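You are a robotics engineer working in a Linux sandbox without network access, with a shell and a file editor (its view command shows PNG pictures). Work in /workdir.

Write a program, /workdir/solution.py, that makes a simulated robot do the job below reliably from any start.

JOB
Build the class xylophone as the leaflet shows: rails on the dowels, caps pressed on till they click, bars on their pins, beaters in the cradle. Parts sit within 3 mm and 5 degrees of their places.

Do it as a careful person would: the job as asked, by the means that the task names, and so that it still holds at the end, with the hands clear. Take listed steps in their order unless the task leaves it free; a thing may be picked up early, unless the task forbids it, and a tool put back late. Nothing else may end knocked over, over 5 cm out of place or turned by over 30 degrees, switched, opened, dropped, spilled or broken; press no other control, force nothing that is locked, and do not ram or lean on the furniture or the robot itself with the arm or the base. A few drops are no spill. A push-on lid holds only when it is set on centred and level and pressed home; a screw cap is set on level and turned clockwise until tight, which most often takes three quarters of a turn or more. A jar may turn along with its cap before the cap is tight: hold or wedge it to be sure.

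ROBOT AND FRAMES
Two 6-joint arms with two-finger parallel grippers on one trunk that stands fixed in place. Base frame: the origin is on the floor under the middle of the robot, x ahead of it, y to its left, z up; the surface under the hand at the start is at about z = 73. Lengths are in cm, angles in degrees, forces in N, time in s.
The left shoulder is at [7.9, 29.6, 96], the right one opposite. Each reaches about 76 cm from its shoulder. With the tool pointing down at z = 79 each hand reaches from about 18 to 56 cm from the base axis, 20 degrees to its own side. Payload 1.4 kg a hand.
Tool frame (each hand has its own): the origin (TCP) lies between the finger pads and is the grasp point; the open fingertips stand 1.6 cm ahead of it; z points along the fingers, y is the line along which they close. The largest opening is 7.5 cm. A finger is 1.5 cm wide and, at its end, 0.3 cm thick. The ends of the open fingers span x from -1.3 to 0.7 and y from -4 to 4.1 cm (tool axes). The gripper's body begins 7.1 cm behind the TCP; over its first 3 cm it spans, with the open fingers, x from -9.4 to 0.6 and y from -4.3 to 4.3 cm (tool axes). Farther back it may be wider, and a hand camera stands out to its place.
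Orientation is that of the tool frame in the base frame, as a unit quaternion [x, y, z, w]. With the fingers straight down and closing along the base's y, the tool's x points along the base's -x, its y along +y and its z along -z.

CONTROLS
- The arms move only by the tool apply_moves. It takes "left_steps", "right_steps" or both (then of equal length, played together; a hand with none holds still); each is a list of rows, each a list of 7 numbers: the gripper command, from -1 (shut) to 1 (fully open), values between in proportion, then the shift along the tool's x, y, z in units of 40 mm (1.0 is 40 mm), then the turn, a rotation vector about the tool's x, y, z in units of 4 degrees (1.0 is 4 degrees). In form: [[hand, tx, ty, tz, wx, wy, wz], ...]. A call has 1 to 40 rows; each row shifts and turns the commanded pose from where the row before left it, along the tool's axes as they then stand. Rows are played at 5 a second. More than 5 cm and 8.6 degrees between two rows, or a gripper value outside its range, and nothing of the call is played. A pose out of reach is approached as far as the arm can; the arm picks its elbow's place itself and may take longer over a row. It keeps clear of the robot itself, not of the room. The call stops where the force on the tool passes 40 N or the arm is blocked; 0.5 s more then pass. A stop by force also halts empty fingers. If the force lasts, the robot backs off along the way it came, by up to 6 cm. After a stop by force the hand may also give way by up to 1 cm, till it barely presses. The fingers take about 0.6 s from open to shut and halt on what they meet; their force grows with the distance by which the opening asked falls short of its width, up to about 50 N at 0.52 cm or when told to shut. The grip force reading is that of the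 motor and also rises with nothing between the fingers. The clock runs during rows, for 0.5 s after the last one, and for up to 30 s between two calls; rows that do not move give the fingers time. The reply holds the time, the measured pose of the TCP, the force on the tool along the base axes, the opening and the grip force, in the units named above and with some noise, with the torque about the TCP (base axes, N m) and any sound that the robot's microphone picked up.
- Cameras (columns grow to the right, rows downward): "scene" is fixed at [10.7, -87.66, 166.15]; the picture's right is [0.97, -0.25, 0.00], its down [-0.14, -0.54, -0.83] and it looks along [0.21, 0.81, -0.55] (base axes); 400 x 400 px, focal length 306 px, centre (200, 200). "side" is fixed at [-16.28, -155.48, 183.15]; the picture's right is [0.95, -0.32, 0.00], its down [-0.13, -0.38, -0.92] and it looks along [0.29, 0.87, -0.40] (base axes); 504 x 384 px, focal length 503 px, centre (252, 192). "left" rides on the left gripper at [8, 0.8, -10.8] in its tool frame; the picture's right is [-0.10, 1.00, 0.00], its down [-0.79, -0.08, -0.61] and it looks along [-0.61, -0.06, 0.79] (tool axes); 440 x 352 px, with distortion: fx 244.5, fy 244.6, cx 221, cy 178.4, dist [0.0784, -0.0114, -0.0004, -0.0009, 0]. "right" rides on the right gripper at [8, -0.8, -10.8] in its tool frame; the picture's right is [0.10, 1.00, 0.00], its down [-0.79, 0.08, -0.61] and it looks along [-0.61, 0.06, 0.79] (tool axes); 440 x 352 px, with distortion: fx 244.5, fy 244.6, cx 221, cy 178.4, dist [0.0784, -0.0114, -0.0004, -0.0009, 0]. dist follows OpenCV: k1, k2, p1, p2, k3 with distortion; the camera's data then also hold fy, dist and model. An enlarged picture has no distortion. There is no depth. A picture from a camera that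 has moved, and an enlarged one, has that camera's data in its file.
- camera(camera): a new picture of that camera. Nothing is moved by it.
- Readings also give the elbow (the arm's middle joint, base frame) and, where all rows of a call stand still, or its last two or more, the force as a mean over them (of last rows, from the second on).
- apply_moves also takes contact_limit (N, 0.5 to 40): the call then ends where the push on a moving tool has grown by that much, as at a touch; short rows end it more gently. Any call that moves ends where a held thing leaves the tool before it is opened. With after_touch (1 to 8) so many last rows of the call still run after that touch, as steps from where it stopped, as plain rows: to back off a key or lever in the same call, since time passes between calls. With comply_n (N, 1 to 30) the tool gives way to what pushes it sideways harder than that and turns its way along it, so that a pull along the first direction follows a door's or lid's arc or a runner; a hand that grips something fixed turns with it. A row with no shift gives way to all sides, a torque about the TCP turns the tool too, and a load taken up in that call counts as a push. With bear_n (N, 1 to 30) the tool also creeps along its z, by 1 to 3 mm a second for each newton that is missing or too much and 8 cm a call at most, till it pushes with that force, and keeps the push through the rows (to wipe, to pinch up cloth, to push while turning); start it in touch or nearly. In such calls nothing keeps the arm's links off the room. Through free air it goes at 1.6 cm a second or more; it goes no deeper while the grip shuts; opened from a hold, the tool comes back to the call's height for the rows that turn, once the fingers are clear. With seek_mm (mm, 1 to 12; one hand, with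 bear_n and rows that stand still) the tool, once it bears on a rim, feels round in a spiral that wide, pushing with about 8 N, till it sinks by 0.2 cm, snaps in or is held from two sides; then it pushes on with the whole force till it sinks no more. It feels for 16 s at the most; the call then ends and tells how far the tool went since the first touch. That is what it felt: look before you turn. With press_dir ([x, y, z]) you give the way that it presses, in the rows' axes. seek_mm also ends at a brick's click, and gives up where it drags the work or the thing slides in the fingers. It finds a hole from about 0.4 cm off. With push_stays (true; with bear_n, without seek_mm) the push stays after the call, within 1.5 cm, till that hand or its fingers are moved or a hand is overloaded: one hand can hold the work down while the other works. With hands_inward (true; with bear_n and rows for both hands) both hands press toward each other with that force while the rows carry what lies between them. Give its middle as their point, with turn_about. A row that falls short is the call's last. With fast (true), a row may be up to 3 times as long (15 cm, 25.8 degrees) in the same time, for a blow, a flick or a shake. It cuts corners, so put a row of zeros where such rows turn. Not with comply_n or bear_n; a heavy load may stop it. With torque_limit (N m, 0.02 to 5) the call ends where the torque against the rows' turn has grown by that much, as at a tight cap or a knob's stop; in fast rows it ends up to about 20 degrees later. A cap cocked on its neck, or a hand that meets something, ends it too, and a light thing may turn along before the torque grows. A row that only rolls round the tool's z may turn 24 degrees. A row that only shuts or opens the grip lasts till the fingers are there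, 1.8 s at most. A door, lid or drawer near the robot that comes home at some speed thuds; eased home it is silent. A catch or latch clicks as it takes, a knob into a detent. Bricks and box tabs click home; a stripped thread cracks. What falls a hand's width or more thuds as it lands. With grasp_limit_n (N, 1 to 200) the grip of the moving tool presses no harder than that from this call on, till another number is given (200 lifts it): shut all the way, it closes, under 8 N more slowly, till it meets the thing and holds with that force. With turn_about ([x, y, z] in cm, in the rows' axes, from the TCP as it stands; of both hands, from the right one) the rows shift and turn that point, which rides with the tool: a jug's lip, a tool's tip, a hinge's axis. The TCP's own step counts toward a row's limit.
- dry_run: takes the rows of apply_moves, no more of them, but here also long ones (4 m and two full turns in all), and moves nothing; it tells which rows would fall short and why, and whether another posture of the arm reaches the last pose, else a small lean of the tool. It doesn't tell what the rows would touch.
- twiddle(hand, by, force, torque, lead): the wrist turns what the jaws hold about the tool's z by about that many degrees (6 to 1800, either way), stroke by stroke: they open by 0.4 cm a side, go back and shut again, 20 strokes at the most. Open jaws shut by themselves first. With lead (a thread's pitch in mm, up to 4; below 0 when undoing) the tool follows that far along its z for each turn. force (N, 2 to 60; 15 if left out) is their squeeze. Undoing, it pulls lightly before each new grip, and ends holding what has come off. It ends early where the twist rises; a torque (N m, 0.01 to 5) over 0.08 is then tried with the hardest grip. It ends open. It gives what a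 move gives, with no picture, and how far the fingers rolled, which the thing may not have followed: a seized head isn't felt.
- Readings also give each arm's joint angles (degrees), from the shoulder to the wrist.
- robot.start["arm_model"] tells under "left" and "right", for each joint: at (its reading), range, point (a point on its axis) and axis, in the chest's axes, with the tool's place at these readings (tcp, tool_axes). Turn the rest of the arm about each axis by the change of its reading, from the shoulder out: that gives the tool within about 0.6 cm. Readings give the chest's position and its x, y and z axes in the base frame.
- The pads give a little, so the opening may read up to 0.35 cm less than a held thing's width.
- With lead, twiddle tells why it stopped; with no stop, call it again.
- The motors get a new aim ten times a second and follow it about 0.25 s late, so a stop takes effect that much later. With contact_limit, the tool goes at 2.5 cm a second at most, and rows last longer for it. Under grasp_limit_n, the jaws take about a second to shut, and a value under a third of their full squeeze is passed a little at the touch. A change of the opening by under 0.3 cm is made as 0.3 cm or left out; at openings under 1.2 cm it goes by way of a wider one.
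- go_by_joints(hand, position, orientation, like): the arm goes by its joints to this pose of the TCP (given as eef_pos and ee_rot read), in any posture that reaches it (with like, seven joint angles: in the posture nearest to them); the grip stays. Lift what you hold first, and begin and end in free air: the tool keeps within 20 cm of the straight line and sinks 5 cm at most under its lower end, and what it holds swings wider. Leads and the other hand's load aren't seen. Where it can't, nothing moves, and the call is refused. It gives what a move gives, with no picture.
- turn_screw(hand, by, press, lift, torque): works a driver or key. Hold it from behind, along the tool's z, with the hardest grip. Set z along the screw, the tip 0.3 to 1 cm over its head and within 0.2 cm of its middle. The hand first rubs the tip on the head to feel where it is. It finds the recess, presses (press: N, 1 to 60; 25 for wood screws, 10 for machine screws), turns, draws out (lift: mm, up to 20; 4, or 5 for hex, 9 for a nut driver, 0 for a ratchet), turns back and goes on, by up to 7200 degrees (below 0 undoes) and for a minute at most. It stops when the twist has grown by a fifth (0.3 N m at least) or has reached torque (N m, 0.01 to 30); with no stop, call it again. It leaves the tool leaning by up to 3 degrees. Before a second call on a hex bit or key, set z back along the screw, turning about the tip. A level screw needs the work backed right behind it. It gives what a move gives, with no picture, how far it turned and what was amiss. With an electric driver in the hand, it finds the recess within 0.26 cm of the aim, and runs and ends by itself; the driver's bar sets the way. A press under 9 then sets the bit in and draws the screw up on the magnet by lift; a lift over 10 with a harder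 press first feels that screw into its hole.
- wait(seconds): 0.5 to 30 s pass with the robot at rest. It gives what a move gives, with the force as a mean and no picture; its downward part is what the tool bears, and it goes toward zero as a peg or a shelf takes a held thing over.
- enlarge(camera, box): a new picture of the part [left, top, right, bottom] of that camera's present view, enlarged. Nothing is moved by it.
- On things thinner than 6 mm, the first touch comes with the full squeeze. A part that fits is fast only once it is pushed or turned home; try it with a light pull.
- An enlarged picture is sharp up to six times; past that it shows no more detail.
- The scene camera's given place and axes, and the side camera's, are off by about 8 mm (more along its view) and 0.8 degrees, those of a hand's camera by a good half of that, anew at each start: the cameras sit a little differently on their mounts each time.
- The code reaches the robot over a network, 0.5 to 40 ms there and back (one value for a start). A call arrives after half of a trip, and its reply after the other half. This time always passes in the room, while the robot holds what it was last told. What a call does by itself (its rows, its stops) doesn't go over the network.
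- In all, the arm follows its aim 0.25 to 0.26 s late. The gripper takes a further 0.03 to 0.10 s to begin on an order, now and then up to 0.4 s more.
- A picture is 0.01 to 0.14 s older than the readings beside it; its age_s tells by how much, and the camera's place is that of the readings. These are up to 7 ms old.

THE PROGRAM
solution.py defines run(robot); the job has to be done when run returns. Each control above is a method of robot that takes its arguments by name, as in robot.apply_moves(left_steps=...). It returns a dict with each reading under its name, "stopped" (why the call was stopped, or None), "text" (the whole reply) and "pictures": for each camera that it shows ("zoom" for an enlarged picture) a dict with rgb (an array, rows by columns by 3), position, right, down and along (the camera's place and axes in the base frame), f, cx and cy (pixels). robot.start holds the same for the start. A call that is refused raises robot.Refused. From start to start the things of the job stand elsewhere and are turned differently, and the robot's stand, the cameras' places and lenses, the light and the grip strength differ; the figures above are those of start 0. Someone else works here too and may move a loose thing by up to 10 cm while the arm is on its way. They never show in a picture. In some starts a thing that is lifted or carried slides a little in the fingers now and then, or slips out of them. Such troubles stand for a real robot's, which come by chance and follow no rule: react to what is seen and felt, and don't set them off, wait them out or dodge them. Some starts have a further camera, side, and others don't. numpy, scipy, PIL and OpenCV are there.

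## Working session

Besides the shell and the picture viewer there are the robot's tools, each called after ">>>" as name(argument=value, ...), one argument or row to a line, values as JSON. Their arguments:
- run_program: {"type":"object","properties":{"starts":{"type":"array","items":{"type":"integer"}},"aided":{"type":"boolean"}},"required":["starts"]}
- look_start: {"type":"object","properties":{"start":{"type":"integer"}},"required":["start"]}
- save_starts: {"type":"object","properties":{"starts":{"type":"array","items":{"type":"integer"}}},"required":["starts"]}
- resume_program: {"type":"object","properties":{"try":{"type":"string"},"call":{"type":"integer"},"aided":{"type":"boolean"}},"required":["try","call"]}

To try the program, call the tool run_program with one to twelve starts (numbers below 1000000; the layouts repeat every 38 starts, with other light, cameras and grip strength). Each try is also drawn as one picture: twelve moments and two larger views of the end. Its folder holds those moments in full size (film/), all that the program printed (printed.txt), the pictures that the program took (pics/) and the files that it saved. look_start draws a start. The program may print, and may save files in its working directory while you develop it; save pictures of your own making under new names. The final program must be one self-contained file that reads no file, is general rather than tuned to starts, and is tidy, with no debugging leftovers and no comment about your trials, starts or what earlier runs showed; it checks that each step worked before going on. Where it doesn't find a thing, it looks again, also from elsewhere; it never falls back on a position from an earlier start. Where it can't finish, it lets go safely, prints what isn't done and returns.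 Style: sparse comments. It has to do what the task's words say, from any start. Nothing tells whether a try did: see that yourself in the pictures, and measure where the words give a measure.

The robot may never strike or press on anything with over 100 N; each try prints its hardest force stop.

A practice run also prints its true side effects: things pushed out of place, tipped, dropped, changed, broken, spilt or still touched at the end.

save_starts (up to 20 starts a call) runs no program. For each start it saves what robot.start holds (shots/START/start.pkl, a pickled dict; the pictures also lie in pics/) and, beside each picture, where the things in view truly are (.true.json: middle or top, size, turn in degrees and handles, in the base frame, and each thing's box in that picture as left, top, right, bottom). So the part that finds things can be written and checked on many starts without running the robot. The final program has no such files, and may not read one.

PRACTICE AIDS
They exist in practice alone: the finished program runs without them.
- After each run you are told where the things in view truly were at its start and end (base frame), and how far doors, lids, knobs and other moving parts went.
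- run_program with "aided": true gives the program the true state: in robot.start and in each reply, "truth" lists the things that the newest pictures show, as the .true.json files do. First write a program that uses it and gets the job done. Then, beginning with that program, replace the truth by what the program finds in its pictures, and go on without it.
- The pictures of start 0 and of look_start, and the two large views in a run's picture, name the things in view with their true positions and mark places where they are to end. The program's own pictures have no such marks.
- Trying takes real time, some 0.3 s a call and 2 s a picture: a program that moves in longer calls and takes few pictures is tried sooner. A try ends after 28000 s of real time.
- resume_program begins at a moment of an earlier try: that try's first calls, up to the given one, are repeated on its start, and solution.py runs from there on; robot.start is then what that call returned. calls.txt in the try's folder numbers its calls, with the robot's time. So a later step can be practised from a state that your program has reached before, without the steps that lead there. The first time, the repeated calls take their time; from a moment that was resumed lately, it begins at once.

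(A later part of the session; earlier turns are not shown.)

```bash
cd /workdir; ls; wc -l src/*.py; cat src/a_kin.py src/b_model.py
```

```text
dev
pics
runs
shots
solution.py
src
start0
tmp
  153 src/a_kin.py
  132 src/b_model.py
  229 src/c_vision.py
  234 src/d_arm.py
  187 src/e_kit.py
  128 src/f_plan.py
  186 src/g_eyes.py
  234 src/h_job.py
 1483 total
"""Builds the class xylophone: rails, caps, bars, beaters. Lengths in cm, angles in radians."""
import contextlib
import functools
import itertools
from collections import namedtuple

import cv2
import numpy as np
from scipy import ndimage
from scipy.linalg import block_diag
from scipy.spatial import ConvexHull, cKDTree
from scipy.spatial.transform import Rotation

DEG = np.pi / 180
X, Y, Z = np.eye(3)


# ---------------------------------------------------------------- poses

def rot(v):
    return cv2.Rodrigues(np.asarray(v, float))[0]


def rotvec(R):
    return Rotation.from_matrix(R[:3, :3]).as_rotvec()


def pose(p=(0, 0, 0), R=None):
    T = np.eye(4)
    T[:3, 3] = p
    if R is not None:
        T[:3, :3] = R
    return T


def inv(T):
    return np.linalg.inv(T)


def apply(T, P):
    return np.asarray(P, float) @ T[:3, :3].T + T[:3, 3]


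def flat(x, y, z, yaw=0.0):
    return pose((x, y, z), rot(Z * yaw))


def shifted(T, d):
    return pose(T[:3, 3] + d, T[:3, :3])


def nudged(T, d):
    """T shifted by d[:3] and turned about its own origin by d[3:], both in the outer axes."""
    return pose(T[:3, 3] + d[:3], rot(d[3:]) @ T[:3, :3])


def diff(A, B):
    """The d with nudged(B, d) == A."""
    return np.r_[A[:3, 3] - B[:3, 3], rotvec(A[:3, :3] @ B[:3, :3].T)]


def straight(A, B, pace=1.5):
    """Poses from A to B, without A."""
    d = diff(B, A)
    n = int(np.ceil(max(np.linalg.norm(d[:3]) / pace, np.linalg.norm(d[3:]) / (5 * DEG)) - 1e-6))
    return [nudged(A, d * (i + 1) / n) for i in range(n)]


def spread(shifts, degrees, T=np.eye(4)):
    """A covariance of shifts along and turns about the axes of T."""
    root = block_diag(T[:3, :3], T[:3, :3]) * np.r_[np.ones(3) * shifts, np.ones(3) * degrees * DEG]
    return root @ root.T


def yaw_of(T):
    return np.arctan2(T[1, 0], T[0, 0])


def wrap(a, period=2 * np.pi):
    return (a + period / 2) % period - period / 2


def unit(v):
    return v / np.maximum(np.linalg.norm(v, axis=-1, keepdims=True), 1e-12)


def tool(p, yaw=0.0, pitch=0.0):
    """Fingers down, leaning ahead by pitch, the whole turned by yaw; they close level."""
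    return pose(p, rot(Z * yaw) @ rot(-Y * pitch) @ np.diag([-1.0, 1, -1]))


# ---------------------------------------------------------------- arm kinematics

UPPER, FORE, BEND, WRIST = 26.4, np.hypot(24.5, 6), np.arctan2(6, 24.5), 7.4
TCP = np.array([4.4, 0, 16.63])
Q_LOW = np.array([-148, -88, -64, -88, -88, -118]) * DEG
Q_HIGH = np.array([148, 118, 69, 88, 88, 118]) * DEG
AXES = np.array([Z, Y, Y, Y, -Z, X])
LINKS = np.array([(2, 0, 0), (0, 0, UPPER), (24.5, 0, 6), (WRIST, 0, 0), (0, 0, 0), (TCP[2], 0, -TCP[0])])


def fk(side, q, axes=False):
    """Tool pose of the arm on this side (+1 left), or a stack of them; with axes also each joint's point and axis."""
    p, R, points, dirs = np.array([6.0, 30.0 * side, 96.0]), np.eye(3), [], []
    for angle, axis, link in zip(np.moveaxis(q, -1, 0)[..., None, None], AXES, LINKS):
        points.append(p)
        dirs.append(R @ axis)
        along = np.outer(axis, axis)
        R = R @ (along + np.cos(angle) * (np.eye(3) - along) + np.sin(angle) * np.cross(np.eye(3), axis))
        p = p + R @ link
    T = np.zeros(q.shape[:-1] + (4, 4))
    T[..., :3, :3], T[..., :3, 3], T[..., 3, 3] = R @ np.array([Z, Y, -X]), p, 1
    return (T, np.array(points), np.array(dirs)) if axes else T


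def jacobian(side, q):
    T, points, dirs = fk(side, q, True)
    return np.vstack([np.cross(dirs, T[:3, 3] - points).T, dirs.T])


def ik(side, T):
    """Joint angles for a tool pose, or a stack of them; beyond the arm's length the elbow comes out straight."""
    R = T[..., :3, :3]
    x, y, z = np.moveaxis(T[..., :3, 3] - R @ TCP - (6, 30 * side, 96), -1, 0)
    swing = np.arctan2(y, x)
    R, c, s = np.moveaxis(R, (-2, -1), (0, 1)), np.cos(swing), np.sin(swing)
    out, across, up = c * R[0] + s * R[1], c * R[1] - s * R[0], R[2]
    dip, turn = np.arctan2(-up[2], out[2]), -np.arcsin(np.clip(across[2], -1, 1))
    c, s = np.cos(dip), np.sin(dip)
    roll = np.arctan2(s * out[1] + c * up[1], np.sin(turn) * (c * out[1] - s * up[1]) + np.cos(turn) * across[1])
    r, h = np.hypot(x, y) - 2 - WRIST * c, z + WRIST * s
    bend = np.arccos(np.clip((r * r + h * h - UPPER ** 2 - FORE ** 2) / (2 * UPPER * FORE), -1, 1))
    shoulder = np.arctan2(r, h) - np.arctan2(FORE * np.sin(bend), UPPER + FORE * np.cos(bend))
    elbow = bend - np.pi / 2 + BEND
    return np.stack([swing, shoulder, elbow, dip - shoulder - elbow, turn, roll], -1)


def gravity(q):
    """Roughly what the arm's weight does at joints 2 to 5."""
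    upper, fore, dip = np.moveaxis(np.cumsum(q[..., 1:4], -1), -1, 0)
    wrist = (1.1 + 0.7 * np.cos(q[..., 4])) * np.cos(dip)
    elbow = wrist + 4.9 * np.cos(fore) + 1.2 * np.sin(fore)
    return np.stack([elbow + 8.4 * np.sin(upper), elbow, wrist, -0.7 * np.sin(dip) * np.sin(q[..., 4])], -1)


def slack(side, q):
    """How far (radians) the arm stays from its joints' ends and from the plate it stands on; below 0 out of reach."""
    points = np.array([(8, 0.8 * side, -10.8), (0.6, 2.2, 0.8), (0.6, -2.2, 0.8), (1, 6, -8.6), (1, -6, -8.6),
                       (-9, 4.7, -8), (-9, -4.7, -8)])
    front, top = np.array([(19.2, 87.2)] + [(17.9, 87)] * 2 + [(15.5, 91)] * 2 + [(18.7, 90.4)] * 2).T
    x, y, z = np.moveaxis(fk(side, q)[..., :3, :] @ np.c_[points, np.ones(7)].T, -2, 0)
    room = np.minimum(np.maximum(x - front, z - top).min(-1), np.hypot(x[..., 0] - 6, y[..., 0] - 30 * side) - 10.7)
    return np.minimum(np.minimum(q - Q_LOW, Q_HIGH - q).min(-1), room / 7)


# ---------------------------------------------------------------- the kit's shapes
# Each part's origin is the middle of its underside. The box's x runs from its cradle to its far wall.

BARS = ("red", "orange", "yellow", "green", "teal", "blue", "purple", "pink")
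COLOURS = dict(
    wood=(228, 203, 152), box=(94, 56, 17), table=(152, 157, 152), felt=(161, 25, 29), brass=(175, 135, 80),
    black=(33, 28, 19), red=(200, 42, 27), orange=(248, 140, 40), yellow=(220, 180, 17), green=(52, 168, 84),
    teal=(22, 148, 144), blue=(42, 108, 205), purple=(102, 58, 156), pink=(250, 135, 178), hand=(38, 30, 17),
    paper=(200, 200, 195))
# The range of hue, and the least saturation and brightness.
HUES = dict(red=(-12, 14, 0.55, 0.3), orange=(18, 35, 0.45, 0.7), yellow=(42, 58, 0.55, 0.5),
            green=(105, 155, 0.3, 0.25), teal=(162, 198, 0.35, 0.25), blue=(203, 240, 0.3, 0.25),
            purple=(250, 295, 0.3, 0.25), pink=(315, 350, 0.15, 0.5))


class Solid:
    """A convex solid: its planes, and points along its edges with the two faces that meet there."""

    def __init__(self, corners, colour, shade=1.0):
        corners = np.asarray(corners, float)
        hull = ConvexHull(corners)
        _, first, face = np.unique(hull.equations.round(4) + 0.0, axis=0, return_index=True, return_inverse=True)
        self.planes, face = hull.equations[first], face.ravel()
        self.corners, self.colour, self.rgb = corners, colour, shade * np.array(COLOURS[colour], float)
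        self.low, self.high = corners.min(0), corners.max(0)
        self.middle = (self.low + self.high) / 2
        self.radius = np.linalg.norm(corners - self.middle, axis=1).max()
        rows = []
        for i, k in itertools.product(range(len(face)), range(3)):
            j = hull.neighbors[i, k]
            if j > i and face[j] != face[i]:
                a, b = corners[np.delete(hull.simplices[i], k)]
                length = np.linalg.norm(b - a)
                n = int(np.ceil(length / 0.12))
                along = a + (np.arange(n)[:, None] + 0.5) / n * (b - a)
                rest = np.r_[(b - a) / n, self.planes[face[i], :3], self.planes[face[j], :3]]
                rows.append(np.c_[along, np.tile(rest, (n, 1))])
        self.edges = np.vstack(rows).reshape(-1, 4, 3)


def block(xs, ys, zs, colour):
    return Solid(list(itertools.product(xs, ys, zs)), colour)


def turned(x, y, profile, colour, shade=1.0, sides=16):
    """A solid of revolution about an upright axis; profile lists (radius, z)."""
    a = np.arange(sides) * 2 * np.pi / sides
    return Solid(np.vstack([np.c_[x + r * np.cos(a), y + r * np.sin(a), z + 0 * a] for r, z in profile]), colour, shade)


def hole(x, y, z, radius, colour):
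    return turned(x, y, [(radius, z - 0.01), (radius, z + 0.004)], colour, 0.35)


def lengthwise(profile, colour):
    return Solid(turned(0, 0, profile, colour).corners[:, [2, 0, 1]], colour)


WALL_TOP, DOWEL_TOP, RAIL_TOP, FELT_TOP, PIN_TOP, BAR_TOP, CAP_TOP = 4.0, 6.2, 1.15, 1.42, 3.07, 1.1, 1.6
BOARD_THICKNESS, BAR_PITCH, PIN_PITCH, RAIL_HOLE, MIDDLE = 1.2, 3.2, 3.21, 15.72, 4.24
DOWELS = [(MIDDLE + row * (4.015 + end * 0.972), end * 15.695) for row in (1, -1) for end in (1, -1)]
NOTCHES, CRADLE_AXIS, REST_Y, REST_AXIS = (-5.98, -9.18), 2.65, 40.2, 1.9


def box_shape():
    solids = [block((-10.8, 10.8), (-16.75, 16.75), (0, 0.75), "box")]
    solids += [block(xs, (-14.7, 14.7), (0.75, WALL_TOP), "box") for xs in ((-2.35, -1.85), (10.3, 10.8))]
    solids += [turned(x, y, [(0.4, WALL_TOP), (0.4, 6.0), (0.27, DOWEL_TOP)], "wood") for x, y in DOWELS]
    for end in (1, -1):
        solids.append(block((-2.35, 10.8), (14.7 * end, 16.75 * end), (0.75, WALL_TOP), "box"))
        ys = (7.1 * end, 7.9 * end)
        solids.append(block((-10.68, -4.48), ys, (0.75, 2.1), "box"))
        for a, b, c, d in ((-10.68, -10.68, -10.08, -9.88), (-8.48, -8.28, -6.88, -6.68), (-5.28, -5.08, -4.48, -4.48)):
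            profile = ((a, 2.1), (a, 2.7), (b, 3.1), (c, 3.1), (d, 2.7), (d, 2.1))
            solids.append(Solid([(x, y, z) for x, z in profile for y in ys], "box"))
    return solids


def board_shape():
    solids = [block((-20.8, 12.2), (-42.5, 42.5), (-BOARD_THICKNESS, 0), "wood")]
    for i, j in itertools.product((1, -1), repeat=2):
        solids += [block((7.1 * i, 7.9 * i), (y * j, (y + 0.6) * j), (0, 2.4), "wood") for y in (38.9, 40.9)]
        solids.append(block((7.1 * i, 7.9 * i), (39.5 * j, 40.9 * j), (0, 1.35), "wood"))
    return solids


def rail_shape():
    solids = [block((-16.75, 16.75), (-0.9, 0.9), (0, RAIL_TOP), "wood"),
              block((-12.98, 12.98), (-0.57, 0.57), (RAIL_TOP, FELT_TOP), "felt")]
    solids += [hole(end * RAIL_HOLE, 0, RAIL_TOP, 0.47, "wood") for end in (1, -1)]
    pin = [(0.19, FELT_TOP), (0.19, 2.75), (0.1, PIN_TOP)]
    return solids + [turned((i - 3.5) * PIN_PITCH, 0, pin, "brass", sides=12) for i in range(8)]


def bar_length(i):
    return 17 - 5 * i / 7


def bar_shape(i):
    half = bar_length(i) / 2
    return [block((-half, half), (-1.24, 1.24), (0, BAR_TOP), BARS[i])] + [
        hole(end * 0.553 * half, 0, z, 0.3, BARS[i]) for end in (1, -1) for z in (BAR_TOP, 0.006)]


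def cap_shape():
    return [turned(0, 0, [(0.78, 0), (0.78, 1.28), (0.52, CAP_TOP)], "black", sides=24)]


def beater_shape():
    ball = [(1.2 * np.sin(a), 9.9 - 1.2 * np.cos(a)) for a in np.linspace(0.3, np.pi - 0.15, 10)]
    return [lengthwise([(0.55, -9.4), (0.55, 9.0)], "wood"), lengthwise(ball, "red")]


def fingertips(gap):
    """The two finger ends, in the tool's axes."""
    corners = np.array([(0.58, 0, 1.6), (0.58, 0.27, 1.6), (-0.62, 0, 1.6), (-0.62, 0.1, 1.6),
                        (0.56, 0, -1.1), (0.56, 0.77, -1.1), (-2.65, 0, -1.1), (-2.65, 0.1, -1.1)])
    return [Solid((corners + (0, gap / 2, 0)) * (1, side, 1), "black") for side in (1, -1)]


@functools.lru_cache
def hand_shade(gap, tips=True):
    """What the hand hides from its camera, with a margin."""
    solids = [block((-9.4, 1.0), (-7, 7), (-12, -5.4), "hand")]
    for side in (1, -1):
        sections = [(-1.0, 0.65, -2.7, 0.87), (-7.0, 0.85, -7.0, 3.5)]
        for a, b in ([(1.7, 0.68, -0.72, 0.37), sections[0]], sections)[not tips:]:
            solids.append(Solid([(x, side * (gap / 2 + y), z) for z, near, far, thick in (a, b)
                                 for x in (near, far) for y in (-0.08, thick)], "hand"))
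    return solids
```

```bash
cd /workdir; cat src/c_vision.py src/d_arm.py
```

```text
# ---------------------------------------------------------------- matching shapes to pictures

def tone(rgb):
    """Brightness and two colour ratios as logarithms: their steps across an edge don't depend on the light."""
    r, g, b = np.moveaxis(np.log(np.asarray(rgb, np.float32) + 14), -1, 0)
    return np.stack([0.25 * (r + g) + 0.12 * b, r - g, 0.7 * (g - b)], -1)


class Picture:
    def __init__(self, data):
        self.rgb, self.f = data["rgb"], data["f"]
        self.centre = np.array([data["cx"], data["cy"]]) - 0.5
        self.size = np.array(self.rgb.shape[1::-1])
        self.read = pose(data["position"], np.array([data["right"], data["down"], data["along"]]).T)
        self.tones = tone(self.rgb)

    def project(self, P):
        """Pixels of points given in the camera's axes."""
        return self.f * P[..., :2] / np.maximum(P[..., 2:], 1e-3) + self.centre

    def rays(self, uv):
        xy = (uv - self.centre) / self.f
        return unit(np.concatenate([xy, np.ones_like(xy[..., :1])], -1))

    def inside(self, uv, margin=0):
        return ((uv >= margin) & (uv <= self.size - 1 - margin)).all(-1)


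def sample(image, uv):
    uv = uv.astype(np.float32)
    return cv2.remap(image, uv[..., 0], uv[..., 1], cv2.INTER_LINEAR, borderMode=cv2.BORDER_REPLICATE)


def cast(scene, rays):
    """Where rays from the origin first meet the scene, a list of (solids, pose): distances and the solids' numbers."""
    depth, which, k = np.full(len(rays), np.inf), np.full(len(rays), -1), 0
    for solids, T in scene:
        origin, d = inv(T)[:3, 3], rays @ T[:3, :3]
        for s in solids:
            c = s.middle - origin
            near = np.flatnonzero((d @ c) ** 2 > c @ c - s.radius ** 2)
            if len(near):
                slope, height = d[near] @ s.planes[:, :3].T, s.planes[:, :3] @ origin + s.planes[:, 3]
                t = -height / np.where(np.abs(slope) < 1e-9, 1e-9, slope)
                enter = np.where(slope < -1e-9, t, -np.inf).max(1)
                hit = (enter > 0) & (enter < np.where(slope < -1e-9, np.inf, t).min(1)) & (enter < depth[near])
                depth[near[hit]], which[near[hit]] = enter[hit], k
            k += 1
    return depth, which


def outline(pic, group, others, spacing):
    """Visible edge points of the group (poses in the camera's axes), with normals and the tone step expected there.

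    The step is zero on faint edges, which only the shading shows.
    """
    rows = []
    for solids, T in group:
        E = np.vstack([s.edges for s in solids]) @ T[:3, :3].T
        rows.append(E + np.outer([1, 0, 0, 0], T[:3, 3]))
    E = np.vstack(rows)
    facing = np.einsum("nij,nj->ni", E[:, 2:], unit(E[:, 0]))
    sharp = (E[:, 2] * E[:, 3]).sum(1) < 0.5
    crease = sharp & (facing < -0.15).all(1)
    uv = pic.project(E[:, 0])
    keep = (facing < 0).any(1) & (sharp | (facing >= 0).any(1))
    keep &= (E[:, 0, 2] > 2) & pic.inside(uv, 4)
    E, uv, crease = E[keep], uv[keep], crease[keep]
    along = pic.project(E[:, 0] + E[:, 1]) - uv
    length = np.linalg.norm(along, axis=1)
    keep = np.diff(np.floor(np.cumsum(np.minimum(length, spacing)) / spacing), prepend=0) > 0
    P, uv, crease, normal = E[keep, 0], uv[keep], crease[keep], unit(along[keep]) @ [[0, 1], [-1, 0]]
    scene = group + others
    solids = [s for body, _ in scene for s in body]
    depth, which = (a.reshape(2, -1) for a in cast(scene, pic.rays(np.vstack([uv + 0.4 * normal, uv - 0.4 * normal]))))
    depth = np.minimum(depth, 1e3)
    tones = tone([s.rgb for s in solids] + [COLOURS["table"]])
    hand = np.array([s.colour == "hand" for s in solids] + [False])
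    step = tones[which[0]] - tones[which[1]]
    clear = np.linalg.norm(step, axis=1) > 0.3
    keep = (np.abs(depth.min(0) - np.linalg.norm(P, axis=1)) < 0.1 + 3 * P[:, 2] / pic.f) & ~hand[which].any(0)
    keep &= (which < sum(len(body) for body, _ in group)).any(0)
    keep &= clear | (np.abs(depth[0] - depth[1]) > 0.6) | (crease & (which[0] == which[1]))
    return P[keep], normal[keep], (step * clear[:, None])[keep]


def edge_steps(image, uv, normal, reach, stride):
    """The image's change across each edge point, at offsets along its normal."""
    offsets = np.arange(-reach - 1, reach + 2) * stride
    image = cv2.GaussianBlur(image.astype(np.float32), (0, 0), 0.8 * stride)
    line = uv[:, None] + normal[:, None] * offsets[:, None]
    side = normal[:, None] @ [[0, 1], [-1, 0]] * 1.2 * stride
    profile = (sample(image, line - side) + sample(image, line) + sample(image, line + side)) / 3
    return profile[:, 2:] - profile[:, :-2]


def edge_scores(pic, uv, normal, step, reach, stride):
    """How well the picture shows the expected step, at offsets along each normal."""
    seen = edge_steps(pic.tones, uv, normal, reach, stride)
    size, expected = np.linalg.norm(seen, axis=-1), np.linalg.norm(step, axis=1)[:, None]
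    good = np.einsum("nkc,nc->nk", seen, unit(step))
    odd = np.sqrt(np.maximum(size ** 2 - good ** 2, 0))
    return np.where(expected > 0, np.maximum(good - 0.4 * odd, 0) / (0.2 + 0.35 * expected), 0.35 * np.tanh(size / 0.13))


def edge_places(pic, uv, normal, reach, stride):
    """For each offset, where the steepest change of colour next to it lies, to a fraction of a step."""
    size = np.linalg.norm(edge_steps(pic.rgb, uv, normal, reach + 2, stride), axis=-1)
    a, b, c = size[:, :-2], size[:, 1:-1], size[:, 2:]
    exact = np.arange(-reach - 1, reach + 2) + np.clip(0.5 * (a - c) / np.minimum(a - 2 * b + c, -1e-6), -0.6, 0.6)
    best = np.argmax([b[:, :-2], b[:, 1:-1], b[:, 2:]], 0) + np.arange(2 * reach + 1)
    return np.take_along_axis(exact, best, 1)


def lever(pic, P, normal, R, pivot):
    """Pixels along the normals per shift and turn about the pivot; R and pivot as the camera sees them."""
    g = np.c_[normal, -(normal * P[:, :2]).sum(1) / P[:, 2]] * (pic.f / P[:, 2:])
    return np.c_[g @ R, np.cross(P - pivot, g) @ R]


def nearest_edges(scores, places, expected, width):
    """Offset and score of the best peak near the expected offset, all in steps."""
    inner, places = scores[:, 1:-1], places[:, 1:-1]
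    peaks = np.minimum(inner, 0.8) * (inner >= scores[:, :-2]) * (inner > scores[:, 2:])
    best = np.arange(len(peaks)), (peaks / (1 + ((places - expected[:, None]) / width) ** 2)).argmax(1)
    return places[best], peaks[best]


class Match:
    """Moves a group of bodies rigidly about a pivot till its edges lie on those in the pictures.

    shift is the result, as for nudged; info is what the pictures alone tell about it;
    share is the part of the expected edge that was seen, and count the number of points on it.
    """

    def __init__(self, pics, camera, group, others, pivot, cov, carried=()):
        self.pics, self.view, self.group, self.others = pics, inv(camera), group, others
        self.pivot, self.carried = pose(pivot), carried
        self.shift, self.info, self.share, self.count = np.zeros(6), np.zeros((6, 6)), 0.0, 0
        self.cov = cov
        if self.search():
            for reach, stride in ((8, 2), (7, 1), (5, 1)):
                self.refine(reach, stride)

    def moved(self, T):
        return nudged(self.pivot, self.shift) @ inv(self.pivot) @ T

    def edges(self, spacing):
        group = [(s, self.view @ self.moved(T)) for s, T in self.group]
        others = [(s, self.view @ T) for s, T in self.others]
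        others += [(s, self.view @ self.moved(T)) for s, T in self.carried]
        pivot = apply(self.view, self.pivot[:3, 3] + self.shift[:3])
        for pic in self.pics:
            P, normal, step = outline(pic, group, others, spacing)
            if len(P):
                yield pic, P, normal, step, lever(pic, P, normal, self.view[:3, :3], pivot)

    def search(self):
        """Draws shifts from the prior, in narrowing rounds, and keeps the one that most edges agree with."""
        tables, levers, reach = [], [], 30
        for pic, P, normal, step, J in self.edges(7):
            spread = np.sqrt(np.einsum("ni,ij,nj->n", J, self.cov, J))
            stride = np.clip(3 * np.percentile(spread, 80) / reach, 1, 6)
            tables.append(np.minimum(edge_scores(pic, pic.project(P), normal, step, reach, stride), 0.7))
            levers.append(J / stride)
        if sum(map(len, tables)) < 8:
            return False
        thin = slice(None, None, 1 + sum(map(len, tables)) // 400)
        table, J = np.vstack(tables)[thin], np.vstack(levers)[thin]
        rng, root, rows = np.random.default_rng(0), np.linalg.cholesky(self.cov), np.arange(len(table))
        A, draws = (J @ root).astype(np.float32), rng.normal(size=(3000, 6))
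        for size, blur in ((0.35, 3.0), (0.18, 2.0), (0.09, 1.2), (0.04, 0.8), (0, 0.6)):
            soft = ndimage.gaussian_filter1d(ndimage.maximum_filter1d(table, 1 + 2 * int(blur), axis=1), blur, axis=1)
            soft[:, [0, -1]] = 0.05
            at = np.clip(np.rint(draws.astype(np.float32) @ A.T).astype(int) + reach, 0, 2 * reach)
            best = draws[np.argsort(0.002 * (draws ** 2).sum(1) - soft[rows, at].mean(1))[:20]]
            draws = np.vstack([best, np.repeat(best, 50, 0) + size * rng.normal(size=(1000, 6))])
        self.shift = root @ best[0]
        return True

    def refine(self, reach, stride):
        found = list(self.edges(4))
        if not found:
            self.info, self.share, self.count = np.zeros((6, 6)), 0.0, 0
            return
        scores = np.vstack([edge_scores(pic, pic.project(P), n, step, reach, stride) for pic, P, n, step, _ in found])
        places = np.vstack([edge_places(pic, pic.project(P), n, reach, stride) for pic, P, n, *_ in found])
        J = np.vstack([f[4] for f in found]) / stride
        blur = np.concatenate([np.hypot(0.6 * stride, 0.012 * pic.f / P[:, 2]) for pic, P, *_ in found]) / stride
        prior, d = np.linalg.inv(self.cov), np.zeros(6)
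        for width in (4, 3, 2, 1.5, 1.5, 1.2):
            at, score = nearest_edges(scores, places, J @ d, width * blur[:, None] + 1)
            miss = (at - J @ d) / blur
            weight = np.clip(score / 0.4 - 0.25, 0, 1) / (1 + (miss / width) ** 2) ** 2 / blur ** 2 / 4
            self.info = J.T @ (weight[:, None] * J)
            d = np.linalg.solve(self.info + prior, J.T @ (weight * at) - prior @ self.shift)
        self.shift = np.r_[self.shift[:3] + d[:3], rotvec(rot(d[3:]) @ rot(self.shift[3:]))]
        seen = (score > 0.15) & (np.abs(miss) < 2)
        worth = np.where(np.concatenate([f[3].any(1) for f in found]), 1, 0.3)
        self.share, self.count = seen @ worth / worth.sum(), seen @ worth


def render(pic, camera, scene):
    """For each pixel, coarsely, the name of the colour that the scene shows there and that surface's height."""
    v, u = np.mgrid[1.5:pic.size[1]:4, 1.5:pic.size[0]:4]
    rays = pic.rays(np.c_[u.ravel(), v.ravel()])
    depth, which = cast([(solids, inv(camera) @ T) for solids, T in scene], rays)
    names = np.array([s.colour for solids, _ in scene for s in solids] + [""])[which]
    heights = apply(camera, rays * np.minimum(depth, 1e3)[:, None])[:, 2]
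    rows, columns = np.minimum(np.indices(pic.size[::-1]) // 4, np.reshape(u.shape, (2, 1, 1)) - 1)
    return [a.reshape(u.shape)[rows, columns] for a in (names, heights)]


def hsv(rgb):
    return np.moveaxis(cv2.cvtColor(np.asarray(rgb, np.float32) / 255, cv2.COLOR_RGB2HSV), -1, 0)


def coloured(pic, expected, colour):
    """Where the picture shows a colour, once the cast that shows on the expected wood or table is taken off."""
    ground = "wood" if (expected == "wood").mean() > 0.04 else "table"
    gain = COLOURS[ground] / np.maximum(np.median(pic.rgb[expected == ground], 0), 20) if ground in expected else 1
    hue, saturation, value = hsv(cv2.GaussianBlur(pic.rgb * gain, (0, 0), 0.6))
    if colour == "black":
        around = cv2.morphologyEx(value, cv2.MORPH_CLOSE, cv2.getStructuringElement(cv2.MORPH_ELLIPSE, (51, 51)))
        return (value < 0.6 * around) & (value < 0.42) & ((saturation < 0.5) | (value < 0.2))
    low, high, dullest, darkest = HUES[colour]
    return ((hue - low) % 360 < high - low) & (saturation > dullest) & (value > darkest)


# ---------------------------------------------------------------- an arm

class Trouble(Exception):
    """A step didn't go as planned."""


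class Calibration:
    """What separates an arm's readings from its true pose, learnt from its pictures by a Kalman filter."""

    OFFSET, SAG, BASE, HAND, LOCAL, PLAY = slice(0, 6), slice(6, 10), slice(10, 16), slice(16, 22), slice(22, 28), 28
    BACKLASH, CENTRE, ROUGHNESS = 0.18 * DEG, pose((40, 0, 78)), spread(0.05, 0.12)

    def __init__(self, side):
        self.side, self.x = side, np.zeros(29)
        self.x[self.SAG] = np.array([0.03, 0.08, 0.33, 0.2]) * DEG
        self.P = block_diag(spread(2.5 * DEG, 2.5), np.diag(np.array([0.1, 0.15, 0.3, 0.3]) * DEG) ** 2,
                            spread((3, 3, 0.8), (1, 1, 3)), spread(0.12, 0.5), self.ROUGHNESS, self.BACKLASH ** 2)

    def base(self, x):
        return nudged(self.CENTRE, x[self.BASE]) @ inv(self.CENTRE)

    def tool(self, q, x=None):
        x = self.x if x is None else x
        link = q + x[self.OFFSET]
        link[1:5] += x[self.SAG] * gravity(link)
        link[0] += x[self.PLAY]
        return nudged(self.base(x) @ fk(self.side, link) @ nudged(np.eye(4), x[self.HAND]), x[self.LOCAL])

    def joints(self, T):
        """The readings at which the tool is truly at T (or a stack of poses), the swing's play left out."""
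        x, T = self.x, T.copy()
        T[..., :3, 3] -= x[self.LOCAL][:3]
        T[..., :3, :3] = rot(-x[self.LOCAL][3:]) @ T[..., :3, :3]
        link = ik(self.side, inv(self.base(x)) @ T @ inv(nudged(np.eye(4), x[self.HAND])))
        link[..., 1:5] -= x[self.SAG] * gravity(link)
        return link - x[self.OFFSET]

    def slope(self, q):
        T = self.tool(q)
        return np.array([diff(self.tool(q, self.x + d), T) for d in 1e-4 * np.eye(29)]).T / 1e-4

    def doubt(self, q):
        H = self.slope(q)
        return H @ self.P @ H.T

    def follow(self, before, after):
        """A move takes up the swing's play, and leaves behind what was learnt about that one spot."""
        step, keep, fresh = after - before, np.ones(29), np.zeros((29, 29))
        way = np.linalg.norm(step)
        keep[self.LOCAL] = near = np.exp(-way / 0.3)
        fresh[self.LOCAL, self.LOCAL] = (1 - near ** 2) * self.ROUGHNESS
        keep[self.PLAY] = loose = np.exp(-way / 0.05 - abs(step[0]) / self.BACKLASH)
        fresh[self.PLAY, self.PLAY] = (1 - loose ** 2) * (0.5 * self.BACKLASH) ** 2
        self.x[self.LOCAL] *= near
        self.x[self.PLAY] = np.clip(self.x[self.PLAY] - step[0], -self.BACKLASH, self.BACKLASH)
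        self.P = self.P * np.outer(keep, keep) + fresh

    def learn(self, q, T, info):
        """Takes in that the tool was seen at T."""
        info = np.linalg.solve(np.eye(6) + info @ spread(0.02, 0.05), info)
        start = self.x.copy()
        for _ in range(2):
            H = self.slope(q)
            gain = self.P @ H.T @ np.linalg.solve(np.eye(6) + info @ H @ self.P @ H.T, info)
            self.x = start + gain @ (diff(T, self.tool(q)) + H @ (self.x - start))
        self.P = self.P - gain @ H @ self.P
        self.P = (self.P + self.P.T) / 2


class Arm:
    """Moves one tool to true poses, against the sag, friction and play of its joints."""

    STIFFNESS = np.array([8000, 8000, 8000, 2000, 2000, 2000])
    JERK = np.array([0.1, 0.25, 0.2, 0.25, 0.1, 0.1]) * DEG
    LAGS = np.array([[-0.3, -0.62, -0.7, -0.35, -0.3, -0.3], [0.3, 0.7, 0.35, 0.5, 0.3, 0.3]]) * DEG
    SUBSETS = np.array(list(itertools.product((0, 1), repeat=6)))

    def __init__(self, robot, hand):
        self.robot, self.hand, self.side = robot, hand, 1 if hand == "left" else -1
        self.cal, self.q, self.holds, self.grip = Calibration(self.side), None, None, None
        self.clicked = False
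        self.note(robot.start)
        self.aim, self.opening, self.sense = self.q.copy(), self.gap, np.ones(6)
        self.lags = self.LAGS.copy()
        self.lens = robot.start["pictures"][hand]
        self.mount = self.eye = inv(fk(self.side, self.q)) @ Picture(self.lens).read
        self.anchor()

    @property
    def T(self):
        return self.cal.tool(self.q)

    def track(self, q, read):
        """Refines joint angles by the tool's pose; both are read coarsely rounded."""
        weight = 1 / np.array([0.008] * 3 + [0.04 * DEG] * 3)
        J = weight[:, None] * jacobian(self.side, q)
        q = q + np.linalg.solve(J.T @ J + np.eye(6) / (0.04 * DEG) ** 2, J.T @ (weight * diff(read, fk(self.side, q))))
        if self.q is not None:
            self.cal.follow(self.q, q)
        self.q = q

    def note(self, reply):
        own = {key.split("_", 1)[1]: value for key, value in reply.items() if key.startswith(self.hand + "_")}
        self.angles = list(own["joint angles"])
        q = (np.delete(self.angles, 2) - (0, 0, 90, 0, 90, 0)) * np.where((0, 1, 1, 1, 0, 0), 1, -self.side) * DEG
        self.track(q, pose(own["eef_pos"], Rotation.from_quat(own["ee_rot"]).as_matrix()))
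        self.gap, self.force = own["finger_gap"], np.array(own.get("mean force", own["ft_force"]))
        self.clicked |= any(sound in reply.get("heard", "") for sound in ("snap", "click"))

    def slack(self, T):
        return slack(self.side, self.cal.joints(T))

    def photo(self, point=None, zoom=1.0):
        """A picture from the hand's camera, enlarged about a point."""
        size = np.array(self.lens["rgb"].shape[1::-1], float)
        middle = half = size / 2
        if point is not None:
            half, seen = half / zoom, apply(inv(self.T @ self.eye), point)
            middle = self.lens["f"] * seen[:2] / max(seen[2], 1) + (self.lens["cx"], self.lens["cy"])
            middle = np.clip(middle, half, size - half)
        box = np.r_[middle - half, middle + half].tolist()
        pic = Picture(self.robot.enlarge(camera=self.hand, box=box)["pictures"]["zoom"])
        self.track(self.q, pic.read @ inv(self.mount))
        return pic

    def play(self, aims, rest=0):
        """Sends joint aims as rows."""
        aims = list(aims) + [aims[-1]] * rest
        hand = float(np.clip(self.opening / 3.75 - 1, -1, 1))
        while aims:
            rows = []
            while aims and len(rows) < 40:
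                D = inv(fk(self.side, self.aim)) @ fk(self.side, aims[0])
                parts = int(max(np.linalg.norm(D[:3, 3]) / 4.5, np.linalg.norm(rotvec(D)) / (8 * DEG))) + 1
                aim = aims.pop(0) if parts == 1 else self.aim + (aims[0] - self.aim) / parts
                D, self.aim = inv(fk(self.side, self.aim)) @ fk(self.side, aim), aim
                rows.append([hand, *(D[:3, 3] / 4).tolist(), *(rotvec(D) / DEG / 4).tolist()])
            reply = self.robot.apply_moves(**{self.hand + "_steps": rows})
            self.note(reply)
            short = [key for key in reply if "out of reach" in key]
            if reply["stopped"] or short:
                self.aim = self.q.copy()
                if "commanded pose is now the measured one" not in reply["text"]:
                    self.anchor()
                raise Trouble(reply["stopped"] or f"the {self.hand} hand fell short at {reply[short[0]]}")

    def anchor(self):
        """Rows only add to the robot's command, so this sets it outright to the present aim."""
        T = fk(self.side, self.aim)
        try:
            self.note(self.robot.go_by_joints(hand=self.hand, position=T[:3, 3].tolist(), like=self.angles,
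                                              orientation=Rotation.from_matrix(T[:3, :3]).as_quat().tolist()))
        except self.robot.Refused:
            pass

    def swing(self, goal):
        """Goes by the joints, high over everything."""
        self.aim = self.cal.joints(goal)
        self.settle()

    def settle(self):
        self.anchor()
        for _ in range(6):
            before = self.q
            self.note(self.robot.wait(seconds=0.5))
            if np.abs(self.q - before).max() < 0.1 * DEG:
                return

    def fingers(self, opening):
        self.opening = opening
        self.play([self.aim], 1)

    def lag(self, sense):
        return np.where(sense > 0, self.lags[1], self.lags[0])

    def run(self, path):
        """Follows true poses, one a row, with each joint's aim ahead by its friction."""
        aims, last = [], self.q
        for q in self.cal.joints(np.array(path)):
            self.sense = np.where(np.abs(q - last) > 0.05 * DEG, np.sign(q - last), self.sense)
            last = q
            aims.append(q + self.lag(self.sense) + np.eye(6)[0] * self.sense[0] * self.cal.BACKLASH)
        self.play(aims, 1)

    def line(self, goal, pace=1.5):
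        self.run(straight(self.T, goal, pace) or [goal])

    def raised(self, T, height):
        """T lifted toward that height, as far as the arm reaches."""
        lifts = np.array([shifted(T, Z * h) for h in np.linspace(0, max(height - T[2, 3], 0), 12)])
        return lifts[np.cumprod(self.slack(lifts[1:]) > min(self.slack(T), 1 * DEG)).sum()]

    def rise(self, by):
        self.line(self.raised(self.T, self.T[2, 3] + by), 0.7)

    def step(self, goal, free=True):
        """One short move. Joints that would have to start by a hair jump instead, so others stand in for them."""
        weight = 1 / np.array([0.03, 0.03, 0.15, 0.35 * DEG, 0.35 * DEG, 0.15 * DEG])
        J, d = weight[:, None] * jacobian(self.side, self.q), weight * diff(goal, self.T)
        moves = np.linalg.pinv(J * self.SUBSETS[:, None], 1e-6) @ d * self.SUBSETS
        smooth = moves * self.sense > 0.2 * DEG
        noise = np.where(smooth, 0.07 * DEG, self.JERK) * np.linalg.norm(J, axis=0) * self.SUBSETS
        best = np.argmin(((moves @ J.T - d) ** 2 + noise ** 2).sum(1))
        move, active, before = moves[best], self.SUBSETS[best] > 0, self.q
        self.sense = np.where(active, np.sign(move), self.sense)
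        move[0] += active[0] * (self.sense[0] * self.cal.BACKLASH + self.cal.x[self.cal.PLAY])
        resting = self.lags.mean(0) + 0.3 * (self.lag(self.sense) - self.lags.mean(0))
        self.play([before + move + np.where(active, self.lag(self.sense), resting)])
        miss = before + move - self.q
        if free:
            for j in np.flatnonzero(active):
                self.lags[int(self.sense[j] > 0), j] += 0.4 * np.clip(miss[j], -0.3 * DEG, 0.3 * DEG)
            self.lags = self.lags.clip(self.LAGS - 0.4 * DEG, self.LAGS + 0.4 * DEG)

    def lower(self, goal, pace=0.4, free=True):
        """Goes down to goal in short steps; tells whether nothing was in the way."""
        stuck = 0
        for _ in range(25):
            height = self.T[2, 3] - goal[2, 3]
            self.step(shifted(goal, Z * height * (1 - 1 / max(round(height / pace), 1))), free)
            left = self.T[2, 3] - goal[2, 3]
            stuck = stuck + 1 if height - left < 0.08 else 0
            if left < 0.15 or stuck > 1 + free:
                return left < 0.3
        return False

    def bear(self, force, spot=None):
        """Aims so far beyond where the tool is (or the spot) that the joints' springs give this force."""
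        q = self.q if spot is None else self.cal.joints(spot) - np.eye(6)[0] * self.cal.x[self.cal.PLAY]
        torque = force @ jacobian(self.side, q)[:3]
        aim = q + self.lags.mean(0) + torque / self.STIFFNESS
        self.play([self.aim + (aim - self.aim) * (i + 1) / 3 for i in range(3)], 2)
```

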